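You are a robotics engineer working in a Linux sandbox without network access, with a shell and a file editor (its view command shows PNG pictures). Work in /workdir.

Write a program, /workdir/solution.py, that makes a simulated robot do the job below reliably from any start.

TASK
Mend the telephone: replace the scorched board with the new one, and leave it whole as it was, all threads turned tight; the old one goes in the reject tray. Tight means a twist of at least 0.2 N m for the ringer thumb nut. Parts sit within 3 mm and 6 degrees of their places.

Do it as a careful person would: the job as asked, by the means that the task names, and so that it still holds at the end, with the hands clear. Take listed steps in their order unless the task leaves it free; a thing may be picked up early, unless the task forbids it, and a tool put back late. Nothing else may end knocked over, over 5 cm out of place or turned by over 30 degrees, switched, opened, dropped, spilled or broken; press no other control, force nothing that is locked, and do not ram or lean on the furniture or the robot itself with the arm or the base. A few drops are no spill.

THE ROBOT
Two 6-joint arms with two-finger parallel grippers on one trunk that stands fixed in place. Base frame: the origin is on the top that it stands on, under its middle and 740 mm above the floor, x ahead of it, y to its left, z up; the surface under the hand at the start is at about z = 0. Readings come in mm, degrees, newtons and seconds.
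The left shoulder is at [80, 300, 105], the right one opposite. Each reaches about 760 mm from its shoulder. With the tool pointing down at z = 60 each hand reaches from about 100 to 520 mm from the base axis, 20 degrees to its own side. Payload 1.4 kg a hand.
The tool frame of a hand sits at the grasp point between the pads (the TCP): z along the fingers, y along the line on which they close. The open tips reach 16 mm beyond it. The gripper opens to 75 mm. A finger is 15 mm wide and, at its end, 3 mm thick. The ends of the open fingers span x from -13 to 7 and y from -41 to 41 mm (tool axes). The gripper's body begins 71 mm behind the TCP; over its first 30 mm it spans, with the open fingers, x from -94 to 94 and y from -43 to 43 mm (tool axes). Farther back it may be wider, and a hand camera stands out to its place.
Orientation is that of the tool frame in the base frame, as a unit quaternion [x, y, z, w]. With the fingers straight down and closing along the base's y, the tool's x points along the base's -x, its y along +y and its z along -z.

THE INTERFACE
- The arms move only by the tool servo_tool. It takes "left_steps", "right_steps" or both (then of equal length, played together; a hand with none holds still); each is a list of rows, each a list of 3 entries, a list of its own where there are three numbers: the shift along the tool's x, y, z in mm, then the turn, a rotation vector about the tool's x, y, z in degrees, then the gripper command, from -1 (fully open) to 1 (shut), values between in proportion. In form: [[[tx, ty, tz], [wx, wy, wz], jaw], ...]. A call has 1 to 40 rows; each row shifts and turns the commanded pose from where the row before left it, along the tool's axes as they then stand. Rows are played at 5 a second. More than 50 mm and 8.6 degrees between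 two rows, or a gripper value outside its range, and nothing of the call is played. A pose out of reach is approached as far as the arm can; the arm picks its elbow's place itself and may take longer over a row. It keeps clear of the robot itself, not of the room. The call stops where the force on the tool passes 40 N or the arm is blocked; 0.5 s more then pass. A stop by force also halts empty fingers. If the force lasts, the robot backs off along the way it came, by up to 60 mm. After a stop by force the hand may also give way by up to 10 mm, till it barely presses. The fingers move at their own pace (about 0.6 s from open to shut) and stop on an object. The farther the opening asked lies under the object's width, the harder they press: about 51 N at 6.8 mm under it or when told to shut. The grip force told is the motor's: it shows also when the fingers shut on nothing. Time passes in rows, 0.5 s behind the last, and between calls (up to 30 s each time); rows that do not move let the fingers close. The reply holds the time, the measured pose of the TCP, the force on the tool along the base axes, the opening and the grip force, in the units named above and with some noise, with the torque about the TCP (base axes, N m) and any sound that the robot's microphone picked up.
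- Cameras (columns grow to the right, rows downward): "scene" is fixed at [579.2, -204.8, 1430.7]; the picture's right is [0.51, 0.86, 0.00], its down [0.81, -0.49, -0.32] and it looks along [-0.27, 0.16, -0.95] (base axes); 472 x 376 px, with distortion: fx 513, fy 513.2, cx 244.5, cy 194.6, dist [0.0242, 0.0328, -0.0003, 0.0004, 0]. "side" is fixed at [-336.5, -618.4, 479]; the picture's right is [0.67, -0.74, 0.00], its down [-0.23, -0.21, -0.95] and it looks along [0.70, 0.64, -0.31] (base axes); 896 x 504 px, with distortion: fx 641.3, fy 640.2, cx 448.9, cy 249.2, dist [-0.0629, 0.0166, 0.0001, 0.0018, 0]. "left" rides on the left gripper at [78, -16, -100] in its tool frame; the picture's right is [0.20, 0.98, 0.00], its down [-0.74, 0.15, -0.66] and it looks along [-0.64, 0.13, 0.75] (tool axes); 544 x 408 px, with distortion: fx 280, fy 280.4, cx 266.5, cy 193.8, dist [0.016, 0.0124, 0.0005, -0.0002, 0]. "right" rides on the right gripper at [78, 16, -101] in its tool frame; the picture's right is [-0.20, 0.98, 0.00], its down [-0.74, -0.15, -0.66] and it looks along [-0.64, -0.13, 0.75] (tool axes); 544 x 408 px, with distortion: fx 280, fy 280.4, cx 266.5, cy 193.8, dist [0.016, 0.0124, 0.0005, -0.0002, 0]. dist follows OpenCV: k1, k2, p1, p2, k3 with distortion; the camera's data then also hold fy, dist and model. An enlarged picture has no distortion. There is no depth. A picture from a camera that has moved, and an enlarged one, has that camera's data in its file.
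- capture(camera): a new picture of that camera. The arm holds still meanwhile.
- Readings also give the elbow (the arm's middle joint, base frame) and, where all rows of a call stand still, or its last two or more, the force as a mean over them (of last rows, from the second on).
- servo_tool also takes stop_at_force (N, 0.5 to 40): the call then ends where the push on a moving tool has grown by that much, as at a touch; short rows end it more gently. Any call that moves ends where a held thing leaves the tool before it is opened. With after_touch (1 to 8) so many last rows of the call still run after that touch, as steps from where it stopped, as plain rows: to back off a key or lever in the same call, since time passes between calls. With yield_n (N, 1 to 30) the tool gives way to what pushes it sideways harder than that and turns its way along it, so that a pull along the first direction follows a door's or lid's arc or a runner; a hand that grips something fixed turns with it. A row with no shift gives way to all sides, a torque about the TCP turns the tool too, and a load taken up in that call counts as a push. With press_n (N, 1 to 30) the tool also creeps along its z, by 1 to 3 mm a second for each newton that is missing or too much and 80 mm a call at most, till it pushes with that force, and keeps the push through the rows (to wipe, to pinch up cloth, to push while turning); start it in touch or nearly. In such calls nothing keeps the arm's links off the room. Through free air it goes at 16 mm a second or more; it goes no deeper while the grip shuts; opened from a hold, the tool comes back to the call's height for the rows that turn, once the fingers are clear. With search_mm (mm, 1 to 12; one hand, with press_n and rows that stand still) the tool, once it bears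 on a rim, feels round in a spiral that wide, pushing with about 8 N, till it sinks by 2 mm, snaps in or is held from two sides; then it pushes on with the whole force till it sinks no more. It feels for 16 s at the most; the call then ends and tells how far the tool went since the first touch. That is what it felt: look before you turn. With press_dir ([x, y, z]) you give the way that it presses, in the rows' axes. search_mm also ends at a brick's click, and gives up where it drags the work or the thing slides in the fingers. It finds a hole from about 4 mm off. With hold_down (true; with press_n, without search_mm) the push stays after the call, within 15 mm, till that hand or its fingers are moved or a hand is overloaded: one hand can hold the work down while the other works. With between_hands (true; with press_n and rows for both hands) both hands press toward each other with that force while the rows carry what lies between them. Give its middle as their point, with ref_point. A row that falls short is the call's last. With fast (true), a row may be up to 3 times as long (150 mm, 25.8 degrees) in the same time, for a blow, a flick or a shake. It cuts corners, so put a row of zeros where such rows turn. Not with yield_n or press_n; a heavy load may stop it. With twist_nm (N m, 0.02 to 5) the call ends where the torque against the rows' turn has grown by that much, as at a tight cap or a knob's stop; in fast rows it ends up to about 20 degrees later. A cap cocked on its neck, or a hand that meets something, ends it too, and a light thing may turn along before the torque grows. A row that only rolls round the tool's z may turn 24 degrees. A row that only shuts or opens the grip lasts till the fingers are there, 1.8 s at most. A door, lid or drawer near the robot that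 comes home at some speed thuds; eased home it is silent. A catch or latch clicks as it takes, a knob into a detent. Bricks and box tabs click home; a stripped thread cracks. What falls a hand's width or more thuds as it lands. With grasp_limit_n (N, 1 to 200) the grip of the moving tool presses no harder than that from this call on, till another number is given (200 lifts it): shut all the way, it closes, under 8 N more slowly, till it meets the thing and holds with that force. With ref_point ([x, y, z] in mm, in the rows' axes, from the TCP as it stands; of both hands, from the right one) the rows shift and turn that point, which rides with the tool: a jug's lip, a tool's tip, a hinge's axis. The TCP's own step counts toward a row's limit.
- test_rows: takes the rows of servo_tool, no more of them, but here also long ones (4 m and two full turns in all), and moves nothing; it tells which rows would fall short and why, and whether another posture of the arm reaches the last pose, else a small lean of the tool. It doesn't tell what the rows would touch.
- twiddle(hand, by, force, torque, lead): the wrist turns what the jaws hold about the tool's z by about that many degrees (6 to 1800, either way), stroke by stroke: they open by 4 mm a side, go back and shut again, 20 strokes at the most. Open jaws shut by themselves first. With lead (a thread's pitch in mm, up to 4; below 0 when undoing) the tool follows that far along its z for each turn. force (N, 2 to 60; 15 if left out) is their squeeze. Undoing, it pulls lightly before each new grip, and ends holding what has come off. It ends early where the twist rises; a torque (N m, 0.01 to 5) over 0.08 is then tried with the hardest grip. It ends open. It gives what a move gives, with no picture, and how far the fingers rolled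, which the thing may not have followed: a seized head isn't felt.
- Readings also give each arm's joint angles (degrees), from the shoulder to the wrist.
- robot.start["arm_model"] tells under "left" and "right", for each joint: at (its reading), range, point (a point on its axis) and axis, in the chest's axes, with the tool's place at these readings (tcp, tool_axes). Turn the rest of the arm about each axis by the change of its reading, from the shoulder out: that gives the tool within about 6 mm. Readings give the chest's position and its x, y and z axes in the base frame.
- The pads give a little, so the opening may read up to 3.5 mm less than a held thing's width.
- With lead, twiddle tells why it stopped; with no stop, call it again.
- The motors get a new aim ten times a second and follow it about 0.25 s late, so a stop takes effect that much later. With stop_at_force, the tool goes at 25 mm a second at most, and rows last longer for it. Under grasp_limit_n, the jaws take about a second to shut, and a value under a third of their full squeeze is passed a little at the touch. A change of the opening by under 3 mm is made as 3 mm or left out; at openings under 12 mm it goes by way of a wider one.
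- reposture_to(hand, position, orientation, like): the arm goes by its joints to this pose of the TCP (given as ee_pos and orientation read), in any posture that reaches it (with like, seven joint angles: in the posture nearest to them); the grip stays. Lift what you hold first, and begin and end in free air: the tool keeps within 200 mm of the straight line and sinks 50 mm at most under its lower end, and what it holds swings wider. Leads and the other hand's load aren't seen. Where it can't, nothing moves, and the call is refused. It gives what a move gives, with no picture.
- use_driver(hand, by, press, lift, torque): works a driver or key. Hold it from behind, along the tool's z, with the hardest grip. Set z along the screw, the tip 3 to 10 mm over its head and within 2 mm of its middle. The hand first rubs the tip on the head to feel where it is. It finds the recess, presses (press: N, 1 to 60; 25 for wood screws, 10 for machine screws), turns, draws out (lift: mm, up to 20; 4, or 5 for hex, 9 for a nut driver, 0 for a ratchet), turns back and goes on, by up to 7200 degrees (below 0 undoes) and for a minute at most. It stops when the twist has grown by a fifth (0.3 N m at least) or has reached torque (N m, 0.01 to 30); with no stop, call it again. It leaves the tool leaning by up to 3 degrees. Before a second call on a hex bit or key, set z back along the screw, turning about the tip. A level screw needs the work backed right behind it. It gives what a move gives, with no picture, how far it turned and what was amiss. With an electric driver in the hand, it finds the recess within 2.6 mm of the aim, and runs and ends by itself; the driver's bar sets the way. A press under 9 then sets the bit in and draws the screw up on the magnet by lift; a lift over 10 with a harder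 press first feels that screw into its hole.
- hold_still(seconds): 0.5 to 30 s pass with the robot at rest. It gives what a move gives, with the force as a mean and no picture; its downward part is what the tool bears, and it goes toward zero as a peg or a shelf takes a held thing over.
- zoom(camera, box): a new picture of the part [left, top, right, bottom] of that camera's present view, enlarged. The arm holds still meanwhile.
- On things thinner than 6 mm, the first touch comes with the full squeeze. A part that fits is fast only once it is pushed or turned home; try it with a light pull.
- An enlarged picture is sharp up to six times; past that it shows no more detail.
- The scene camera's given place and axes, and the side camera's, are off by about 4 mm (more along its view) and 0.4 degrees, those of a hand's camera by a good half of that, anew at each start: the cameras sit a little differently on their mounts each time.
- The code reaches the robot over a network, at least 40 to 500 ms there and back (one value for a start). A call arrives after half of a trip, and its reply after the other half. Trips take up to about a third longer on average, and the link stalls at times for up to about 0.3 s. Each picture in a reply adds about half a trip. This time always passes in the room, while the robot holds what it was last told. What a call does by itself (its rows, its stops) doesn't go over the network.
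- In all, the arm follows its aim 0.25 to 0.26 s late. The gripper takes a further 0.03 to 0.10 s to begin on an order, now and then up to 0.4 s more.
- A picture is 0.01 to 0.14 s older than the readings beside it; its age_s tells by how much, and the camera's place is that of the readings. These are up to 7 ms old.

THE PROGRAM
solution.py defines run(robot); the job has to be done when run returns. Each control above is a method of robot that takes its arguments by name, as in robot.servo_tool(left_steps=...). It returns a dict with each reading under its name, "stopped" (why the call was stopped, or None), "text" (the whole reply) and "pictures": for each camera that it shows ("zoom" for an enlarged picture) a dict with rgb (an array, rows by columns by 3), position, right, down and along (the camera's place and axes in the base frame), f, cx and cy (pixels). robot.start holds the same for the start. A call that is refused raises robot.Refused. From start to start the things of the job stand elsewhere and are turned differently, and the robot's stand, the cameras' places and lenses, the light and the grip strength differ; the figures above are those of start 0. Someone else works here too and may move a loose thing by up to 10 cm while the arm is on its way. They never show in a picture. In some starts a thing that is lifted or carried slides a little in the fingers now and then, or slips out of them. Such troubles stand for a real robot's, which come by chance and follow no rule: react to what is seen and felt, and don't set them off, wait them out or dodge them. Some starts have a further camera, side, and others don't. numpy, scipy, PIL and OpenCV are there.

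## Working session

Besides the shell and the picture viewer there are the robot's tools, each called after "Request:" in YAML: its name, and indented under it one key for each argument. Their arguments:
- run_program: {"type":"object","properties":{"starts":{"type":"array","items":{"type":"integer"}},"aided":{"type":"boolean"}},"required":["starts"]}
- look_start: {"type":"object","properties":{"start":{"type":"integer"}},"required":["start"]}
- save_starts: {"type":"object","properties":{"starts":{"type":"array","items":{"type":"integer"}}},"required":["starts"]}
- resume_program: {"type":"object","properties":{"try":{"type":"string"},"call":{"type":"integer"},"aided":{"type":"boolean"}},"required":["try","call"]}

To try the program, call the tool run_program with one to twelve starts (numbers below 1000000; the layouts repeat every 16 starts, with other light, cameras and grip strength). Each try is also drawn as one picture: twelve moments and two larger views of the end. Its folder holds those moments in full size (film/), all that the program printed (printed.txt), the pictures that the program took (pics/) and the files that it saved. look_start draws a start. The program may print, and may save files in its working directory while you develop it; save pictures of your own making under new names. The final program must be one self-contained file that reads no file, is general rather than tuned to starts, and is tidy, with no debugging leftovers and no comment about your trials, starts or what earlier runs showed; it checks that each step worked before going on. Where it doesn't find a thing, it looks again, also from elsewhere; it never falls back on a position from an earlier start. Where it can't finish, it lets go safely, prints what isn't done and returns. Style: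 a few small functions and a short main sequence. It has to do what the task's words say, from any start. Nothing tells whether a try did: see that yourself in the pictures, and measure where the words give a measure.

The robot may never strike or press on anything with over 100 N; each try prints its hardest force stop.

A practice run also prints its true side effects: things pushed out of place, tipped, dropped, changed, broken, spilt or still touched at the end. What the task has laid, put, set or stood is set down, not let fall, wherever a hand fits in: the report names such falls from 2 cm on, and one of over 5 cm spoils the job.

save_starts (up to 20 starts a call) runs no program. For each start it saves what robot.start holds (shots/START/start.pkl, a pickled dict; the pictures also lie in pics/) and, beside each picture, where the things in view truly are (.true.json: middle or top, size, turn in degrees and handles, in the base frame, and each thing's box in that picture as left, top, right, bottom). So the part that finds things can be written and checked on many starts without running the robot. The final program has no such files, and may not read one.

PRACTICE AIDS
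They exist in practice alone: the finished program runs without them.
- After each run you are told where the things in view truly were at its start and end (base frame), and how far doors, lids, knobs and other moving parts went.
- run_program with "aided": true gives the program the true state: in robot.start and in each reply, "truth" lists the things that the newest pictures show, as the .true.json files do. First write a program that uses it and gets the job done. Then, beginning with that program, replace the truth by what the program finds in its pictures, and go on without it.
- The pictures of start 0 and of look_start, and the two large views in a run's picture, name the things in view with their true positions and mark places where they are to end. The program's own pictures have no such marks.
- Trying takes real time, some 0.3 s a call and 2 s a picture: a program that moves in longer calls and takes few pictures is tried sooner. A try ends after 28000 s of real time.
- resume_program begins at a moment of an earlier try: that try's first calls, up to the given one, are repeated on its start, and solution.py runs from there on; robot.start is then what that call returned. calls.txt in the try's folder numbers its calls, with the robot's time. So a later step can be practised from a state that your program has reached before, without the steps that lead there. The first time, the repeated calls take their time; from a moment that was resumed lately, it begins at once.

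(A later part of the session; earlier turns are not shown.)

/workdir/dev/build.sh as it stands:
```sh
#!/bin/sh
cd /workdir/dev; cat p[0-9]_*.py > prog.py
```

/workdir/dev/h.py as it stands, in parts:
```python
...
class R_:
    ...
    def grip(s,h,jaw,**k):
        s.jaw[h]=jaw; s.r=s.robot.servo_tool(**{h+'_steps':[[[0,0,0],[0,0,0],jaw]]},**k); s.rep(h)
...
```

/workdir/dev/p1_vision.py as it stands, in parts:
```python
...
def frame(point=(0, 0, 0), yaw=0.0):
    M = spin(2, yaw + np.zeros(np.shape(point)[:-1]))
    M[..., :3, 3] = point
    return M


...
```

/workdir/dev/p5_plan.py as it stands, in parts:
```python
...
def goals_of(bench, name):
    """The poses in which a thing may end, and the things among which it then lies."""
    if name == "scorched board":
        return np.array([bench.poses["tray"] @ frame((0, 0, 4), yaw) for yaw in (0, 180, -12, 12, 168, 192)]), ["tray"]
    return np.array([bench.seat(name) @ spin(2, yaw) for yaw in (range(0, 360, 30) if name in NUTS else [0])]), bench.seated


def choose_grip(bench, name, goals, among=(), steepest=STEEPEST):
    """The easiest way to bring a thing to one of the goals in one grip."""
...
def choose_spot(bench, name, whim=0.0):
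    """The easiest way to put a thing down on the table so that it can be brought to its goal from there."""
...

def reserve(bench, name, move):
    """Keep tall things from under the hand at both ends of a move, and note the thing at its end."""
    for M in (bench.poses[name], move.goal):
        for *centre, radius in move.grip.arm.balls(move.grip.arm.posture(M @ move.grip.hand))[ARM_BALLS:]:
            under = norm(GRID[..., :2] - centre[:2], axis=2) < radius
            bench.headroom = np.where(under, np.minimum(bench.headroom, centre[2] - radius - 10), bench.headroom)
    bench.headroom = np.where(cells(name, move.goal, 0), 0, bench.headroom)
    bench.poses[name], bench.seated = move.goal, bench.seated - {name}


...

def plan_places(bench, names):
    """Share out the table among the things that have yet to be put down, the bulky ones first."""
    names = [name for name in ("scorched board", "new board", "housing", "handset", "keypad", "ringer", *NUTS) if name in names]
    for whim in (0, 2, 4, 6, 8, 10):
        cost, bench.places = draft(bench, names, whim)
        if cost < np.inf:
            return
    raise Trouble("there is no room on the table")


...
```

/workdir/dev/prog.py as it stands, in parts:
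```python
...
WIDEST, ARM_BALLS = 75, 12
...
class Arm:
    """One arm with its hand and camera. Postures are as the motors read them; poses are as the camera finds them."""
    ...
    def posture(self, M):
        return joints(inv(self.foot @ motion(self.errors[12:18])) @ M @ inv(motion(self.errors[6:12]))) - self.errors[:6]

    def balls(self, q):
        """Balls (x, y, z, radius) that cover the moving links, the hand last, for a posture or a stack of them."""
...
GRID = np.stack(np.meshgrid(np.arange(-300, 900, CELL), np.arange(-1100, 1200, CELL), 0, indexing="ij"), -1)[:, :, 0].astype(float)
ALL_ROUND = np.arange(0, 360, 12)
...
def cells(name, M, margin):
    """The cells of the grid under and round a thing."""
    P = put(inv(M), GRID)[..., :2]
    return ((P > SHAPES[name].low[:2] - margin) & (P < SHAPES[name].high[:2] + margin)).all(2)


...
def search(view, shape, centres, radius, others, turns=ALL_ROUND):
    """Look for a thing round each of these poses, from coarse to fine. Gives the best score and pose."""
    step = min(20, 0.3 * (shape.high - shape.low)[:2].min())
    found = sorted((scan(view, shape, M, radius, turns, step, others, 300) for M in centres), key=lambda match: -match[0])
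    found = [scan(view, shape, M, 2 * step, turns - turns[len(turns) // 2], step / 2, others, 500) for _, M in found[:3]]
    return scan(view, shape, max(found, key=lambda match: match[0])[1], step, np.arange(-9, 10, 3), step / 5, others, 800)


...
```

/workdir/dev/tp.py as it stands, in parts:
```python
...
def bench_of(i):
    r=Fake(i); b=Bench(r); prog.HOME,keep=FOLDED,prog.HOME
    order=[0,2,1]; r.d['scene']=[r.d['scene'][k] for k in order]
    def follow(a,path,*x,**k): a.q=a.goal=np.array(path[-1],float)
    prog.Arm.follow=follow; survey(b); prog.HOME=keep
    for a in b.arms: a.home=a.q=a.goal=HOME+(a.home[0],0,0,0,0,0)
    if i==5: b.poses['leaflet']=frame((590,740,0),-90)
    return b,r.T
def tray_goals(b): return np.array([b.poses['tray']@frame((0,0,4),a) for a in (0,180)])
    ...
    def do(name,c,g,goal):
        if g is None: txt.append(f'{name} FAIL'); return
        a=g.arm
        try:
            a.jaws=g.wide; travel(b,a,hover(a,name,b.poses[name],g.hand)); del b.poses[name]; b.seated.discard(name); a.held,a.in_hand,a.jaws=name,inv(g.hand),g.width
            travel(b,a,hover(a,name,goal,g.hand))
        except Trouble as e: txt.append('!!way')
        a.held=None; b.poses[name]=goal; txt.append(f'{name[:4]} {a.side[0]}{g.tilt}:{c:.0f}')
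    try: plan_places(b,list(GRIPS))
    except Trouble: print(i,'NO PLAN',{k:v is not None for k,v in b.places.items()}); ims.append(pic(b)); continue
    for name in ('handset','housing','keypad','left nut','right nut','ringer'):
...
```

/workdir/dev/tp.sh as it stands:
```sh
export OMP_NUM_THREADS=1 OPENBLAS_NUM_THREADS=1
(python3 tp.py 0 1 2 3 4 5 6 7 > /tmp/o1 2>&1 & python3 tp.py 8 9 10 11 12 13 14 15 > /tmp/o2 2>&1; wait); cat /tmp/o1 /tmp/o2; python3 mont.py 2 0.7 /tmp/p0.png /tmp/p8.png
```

View /tmp/a.png

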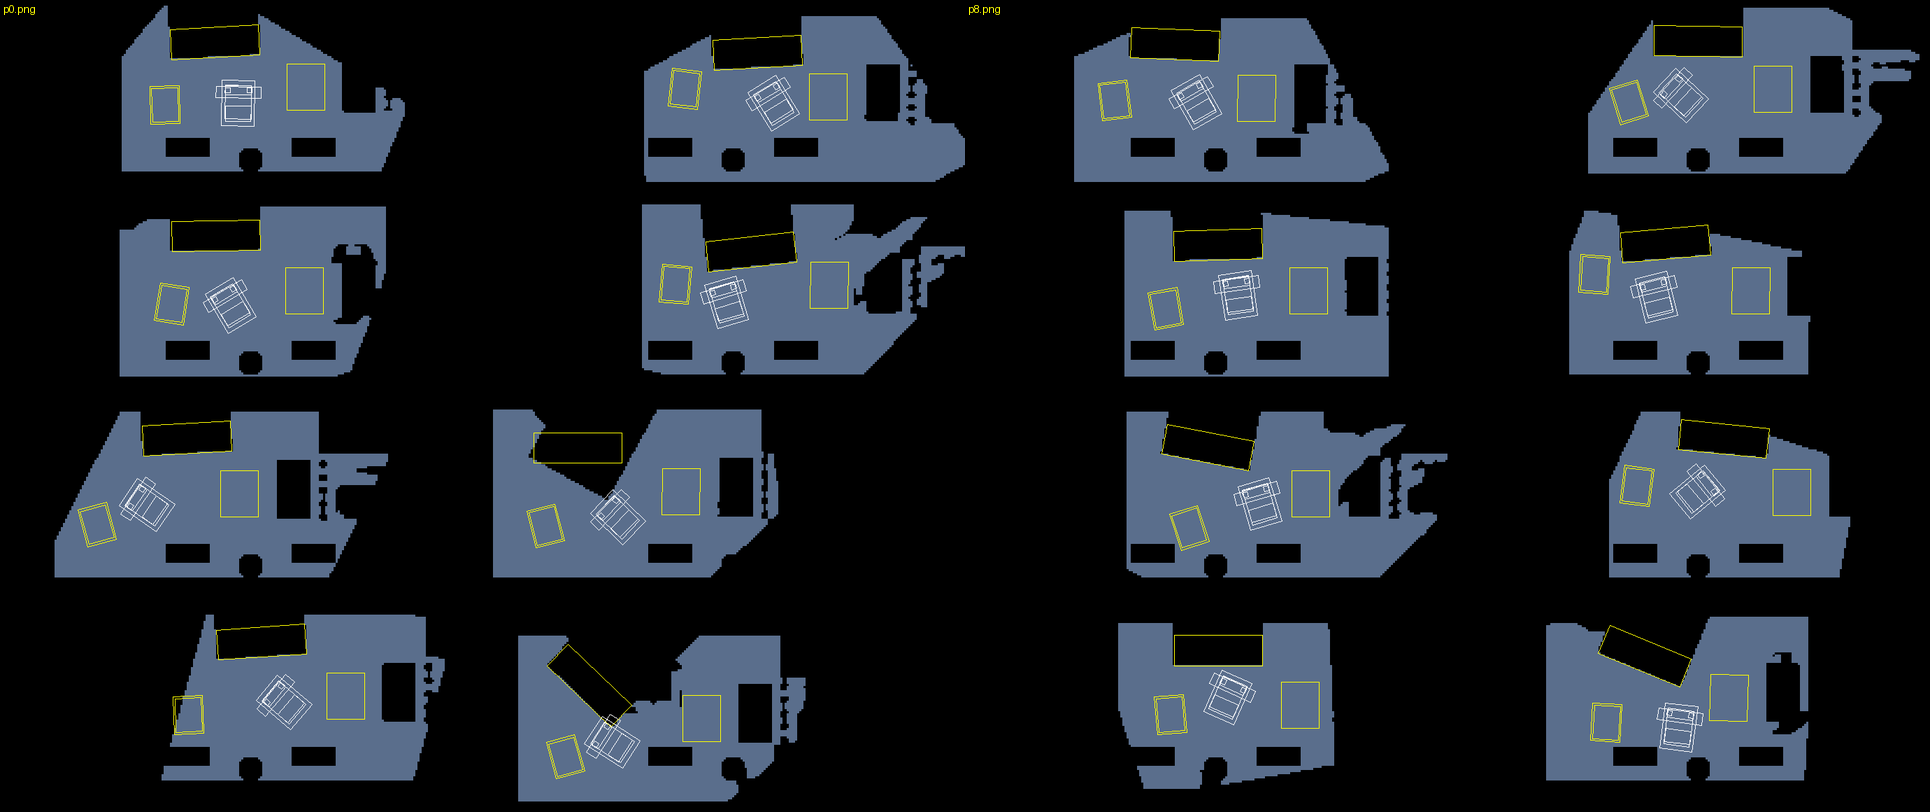

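```bash
cd /workdir/dev; python3 - <<'E'
s=open('p5_plan.py').read()
i=s.index('def reserve('); j=s.index('def plan_places(')
s=s[:i]+'''def reserved(bench, name, move):
    """The bench after a move, with no room left for tall things under the hand at either end of it."""
    after = copy(bench)
    after.poses, after.seated = {**bench.poses, name: move.goal}, bench.seated - {name}
    after.headroom = np.where(cells(name, move.goal, 0), 0, bench.headroom)
    for M in (bench.poses[name], move.goal):
        for *centre, radius in move.grip.arm.balls(move.grip.arm.posture(M @ move.grip.hand))[ARM_BALLS:]:
            under = norm(GRID[..., :2] - centre[:2], axis=2) < radius
            after.headroom[under] = np.minimum(after.headroom[under], centre[2] - radius - 10)
    return after


def draft(bench, names, whim):
    """A place on the table for each of these things that needs one, or None. A board needs one if no single grip will do."""
    future, places = copy(bench), {}
    for name in names:
        after = future
        if "board" not in name or choose_grip(future, name, *goals_of(future, name)).cost > 12:
            move = choose_spot(future, name, whim)
            if not move.grip:
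                return None
            after, places[name] = reserved(future, name, move), move.goal
        if "board" in name:
            future.headroom = reserved(after, name, choose_grip(after, name, *goals_of(after, name))).headroom
        else:
            future = after
    return places


'''+s[j:]
s=s.replace('''        cost, bench.places = draft(bench, names, whim)
        if cost < np.inf:
''','''        bench.places = draft(bench, names, whim)
        if bench.places is not None:
''')
open('p5_plan.py','w').write(s)
s=open('tp.py').read()
s=s.replace("print(i,'NO PLAN',{k:v is not None for k,v in b.places.items()})","print(i,'NO PLAN')")
s=s.replace("    if i==5: b.poses['leaflet']=frame((590,740,0),-90)\n","")
s=s.replace("    prog.Arm.follow=follow;","""    def srch(view,shape,c,rad,oth,turns=ALL_ROUND):
        if len(turns)<20 and i in (5,7,15): return 1,(frame((620,740,0),-90) if i==5 else r.T['leaflet'])
        return search(view,shape,c,rad,oth,turns)
    prog.search=srch
    prog.Arm.follow=follow;""")
open('tp.py','w').write(s)
E
./build.sh; sh tp.sh
```

```text
0 11 hand l24:5 housing FAIL keyp r30:7 left l6:5 righ l0:5 ring l6:1 scor r12:2 new  l0:1 ring l6:1 left l6:3 righ l0:4 keypad FAIL hous l18:3 hand l18:3
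1 14 handset FAIL !!way hous r12:4 keyp r0:3 left r30:8 righ r6:2 ring l18:4 scor r0:1 RELAY new  l0:1 new board FAIL ring l18:4 left nut FAIL right nut FAIL keypad FAIL housing FAIL hand l30:9
2 10 hand l18:3 hous l12:3 keyp l0:2 left l6:2 righ l6:2 ring l0:1 scorched board FAIL new  l0:1 ring l0:1 left l6:2 righ l6:2 keyp l0:2 hous l12:3 hand l18:3
3 10 hand l18:2 hous r30:5 keyp r6:2 left l6:2 righ r12:2 ring l12:3 scor r12:2 new  l6:2 ring l12:3 left l6:1 right nut FAIL keypad FAIL housing FAIL hand l18:2
4 9 hand l18:5 hous l12:5 keyp l0:1 left l6:2 righ l12:2 ring l0:1 scor l6:2 new  l18:3 ring l0:1 left l6:2 righ l0:2 keyp l0:1 hous l12:5 hand l18:5
5 NO PLAN
6 9 hand l30:5 hous r12:5 keyp r6:1 left r6:2 righ r12:3 ring r6:2 scor r0:2 RELAY new  l0:1 new  l18:3 ringer FAIL left nut FAIL right nut FAIL keypad FAIL housing FAIL hand l30:5
7 24 hand l6:6 hous l24:5 keyp l0:1 left l12:2 righ l6:2 ring l6:1 !!way scor l0:1 !!way new  l18:3 !!way ring l6:1 !!way left l12:2 !!way righ l6:2 !!way keyp l0:1 !!way hous l24:5 !!way hand l6:4
8 9 hand l12:4 hous l12:2 keyp r12:2 left l6:2 righ l6:2 ring l6:2 scorched board FAIL new  l0:1 ring l6:2 left l6:2 righ l6:2 keypad FAIL hous l12:2 hand l18:2
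9 10 !!way hand l12:5 hous l18:5 keypad FAIL left l12:2 righ l30:7 ring l0:2 scorched board FAIL new  l0:1 ring l0:2 left l12:2 righ l30:7 keyp l0:2 hous l18:5 !!way hand l12:5
10 7 hand r18:6 hous r12:4 keyp r0:1 left r6:3 righ r12:3 ring r6:2 scor r0:2 new  l18:3 ring l24:6 left nut FAIL right nut FAIL keypad FAIL housing FAIL handset FAIL
11 14 hand l12:5 hous l18:2 keyp l0:1 left l6:2 righ l12:3 ring l0:2 RELAY scor l0:2 scorched board FAIL new  l12:2 ring l0:2 left l6:2 righ l12:3 keyp l0:1 hous l18:2 hand l12:5
12 7 hand r0:5 hous r0:5 keyp r6:2 left r6:2 righ r6:3 ring r6:2 scor r0:1 new  r24:4 ring r6:2 left r6:2 righ r0:2 keyp r6:2 hous r0:5 hand r0:4
13 8 hand r18:3 hous r18:3 keyp l6:2 left l18:3 righ r12:3 ring r12:2 scor r0:2 new  l12:2 ringer FAIL left l18:3 righ l18:3 keyp l6:2 housing FAIL handset FAIL
14 8 hand r24:5 hous r24:4 keyp r6:3 left r18:3 righ r12:3 ring r6:2 scor r6:2 new  l18:3 ring l30:5 left nut FAIL righ l24:4 keypad FAIL housing FAIL handset FAIL
15 9 hand l18:4 hous l18:3 keyp l0:2 left l6:2 righ l6:2 ringer FAIL scor l18:3 new  l0:2 ring l0:1 left l6:2 righ l6:2 keyp l0:2 hous l18:3 hand l18:3
```

View /tmp/a.png

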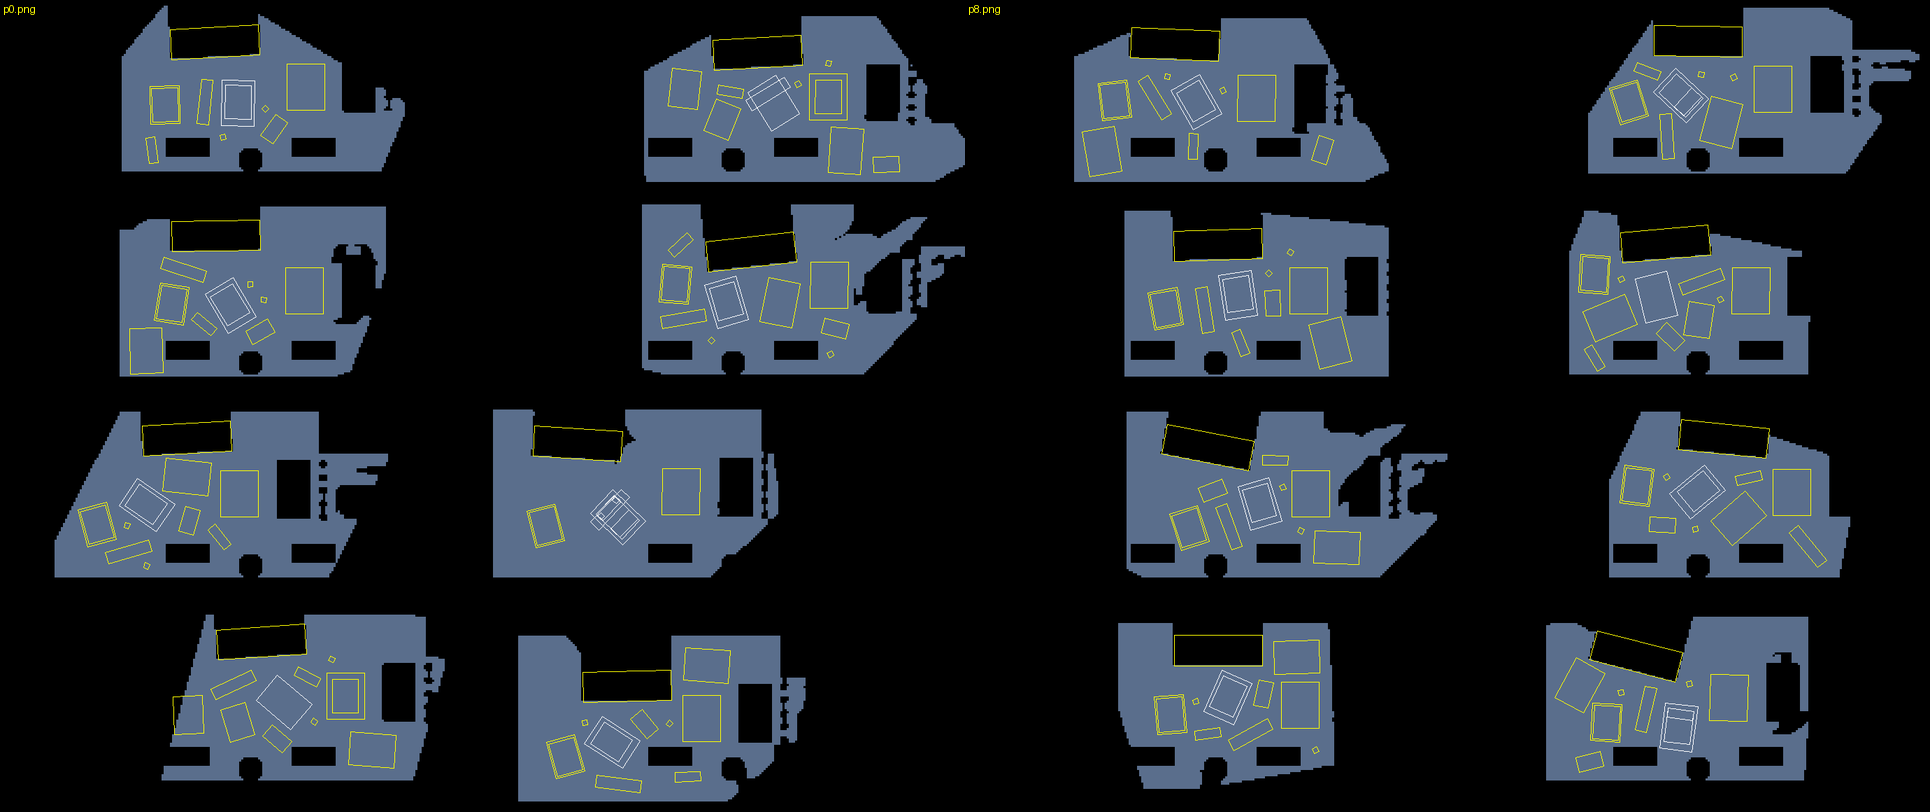

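```bash
cd /workdir && ls -la . dev && wc -l dev/p*.py
```

```text
.:
total 40
drwxr-xr-x  7 agent agent 4096 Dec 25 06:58 .
drwxr-xr-x 22 root  root  4096 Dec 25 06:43 ..
drwxr-xr-x  3 agent agent 4096 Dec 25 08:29 dev
drwxr-xr-x  2 agent agent 4096 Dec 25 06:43 pics
drwxr-xr-x 37 agent agent 4096 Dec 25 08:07 runs
drwxr-xr-x 18 agent agent 4096 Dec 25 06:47 shots
-rw-r--r--  1 agent agent  867 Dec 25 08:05 solution.py
drwxr-xr-x  3 agent agent 4096 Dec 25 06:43 start0

dev:
total 12004
drwxr-xr-x 3 agent agent   4096 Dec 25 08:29 .
drwxr-xr-x 7 agent agent   4096 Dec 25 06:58 ..
drwxr-xr-x 2 agent agent   4096 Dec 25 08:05 __pycache__
-rw-r--r-- 1 agent agent   2366 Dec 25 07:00 ba.py
-rw-r--r-- 1 agent agent 751295 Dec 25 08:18 bench0.pkl
-rw-r--r-- 1 agent agent 751295 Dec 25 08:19 bench1.pkl
-rw-r--r-- 1 agent agent 751295 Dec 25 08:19 bench10.pkl
-rw-r--r-- 1 agent agent 751295 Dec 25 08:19 bench11.pkl
-rw-r--r-- 1 agent agent 751295 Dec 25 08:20 bench12.pkl
-rw-r--r-- 1 agent agent 751295 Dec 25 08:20 bench13.pkl
-rw-r--r-- 1 agent agent 751472 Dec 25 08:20 bench14.pkl
-rw-r--r-- 1 agent agent 751472 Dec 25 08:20 bench15.pkl
-rw-r--r-- 1 agent agent 751295 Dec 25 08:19 bench2.pkl
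-rw-r--r-- 1 agent agent 751295 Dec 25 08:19 bench3.pkl
-rw-r--r-- 1 agent agent 751295 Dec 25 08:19 bench4.pkl
-rw-r--r-- 1 agent agent 751133 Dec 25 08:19 bench5.pkl
-rw-r--r-- 1 agent agent 751295 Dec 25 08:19 bench6.pkl
-rw-r--r-- 1 agent agent 751133 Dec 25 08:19 bench7.pkl
-rw-r--r-- 1 agent agent 751472 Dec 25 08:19 bench8.pkl
-rw-r--r-- 1 agent agent 751295 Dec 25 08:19 bench9.pkl
-rwxr-xr-x 1 agent agent     53 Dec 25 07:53 build.sh
-rw-r--r-- 1 agent agent   1718 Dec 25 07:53 dv.py
-rw-r--r-- 1 agent agent   7649 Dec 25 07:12 h.py
-rw-r--r-- 1 agent agent   5989 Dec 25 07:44 models.py
-rw-r--r-- 1 agent agent    748 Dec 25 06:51 mont.py
-rw-r--r-- 1 agent agent  13204 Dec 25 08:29 p1_vision.py
-rw-r--r-- 1 agent agent   5510 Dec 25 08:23 p2_models.py
-rw-r--r-- 1 agent agent  10480 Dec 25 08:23 p3_arm.py
-rw-r--r-- 1 agent agent   8302 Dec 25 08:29 p4_bench.py
-rw-r--r-- 1 agent agent   9900 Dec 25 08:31 p5_plan.py
-rw-r--r-- 1 agent agent   1531 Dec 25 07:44 params.json
-rw-r--r-- 1 agent agent  47396 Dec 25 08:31 prog.py
-rw-r--r-- 1 agent agent    822 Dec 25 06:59 t1.py
-rw-r--r-- 1 agent agent    923 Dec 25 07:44 t10.py
-rw-r--r-- 1 agent agent    263 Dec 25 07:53 t11.py
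-rw-r--r-- 1 agent agent    314 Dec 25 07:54 t12.py
-rw-r--r-- 1 agent agent    932 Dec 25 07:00 t2.py
-rw-r--r-- 1 agent agent    260 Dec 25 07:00 t3.py
-rw-r--r-- 1 agent agent   1024 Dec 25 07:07 t4.py
-rw-r--r-- 1 agent agent    707 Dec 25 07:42 t5.py
-rw-r--r-- 1 agent agent    424 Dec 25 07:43 t6.py
-rw-r--r-- 1 agent agent    667 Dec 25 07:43 t7.py
-rw-r--r-- 1 agent agent    836 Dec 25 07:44 t8.py
-rw-r--r-- 1 agent agent    945 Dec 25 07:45 t9.py
-rw-r--r-- 1 agent agent   2554 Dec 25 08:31 tp.py
-rw-r--r-- 1 agent agent    222 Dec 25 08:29 tp.sh
-rw-r--r-- 1 agent agent   1250 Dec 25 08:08 ts.py
-rw-r--r-- 1 agent agent   8327 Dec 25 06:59 vis.py
  271 dev/p1_vision.py
   97 dev/p2_models.py
  197 dev/p3_arm.py
  152 dev/p4_bench.py
  195 dev/p5_plan.py
  912 dev/prog.py
 1824 total
```

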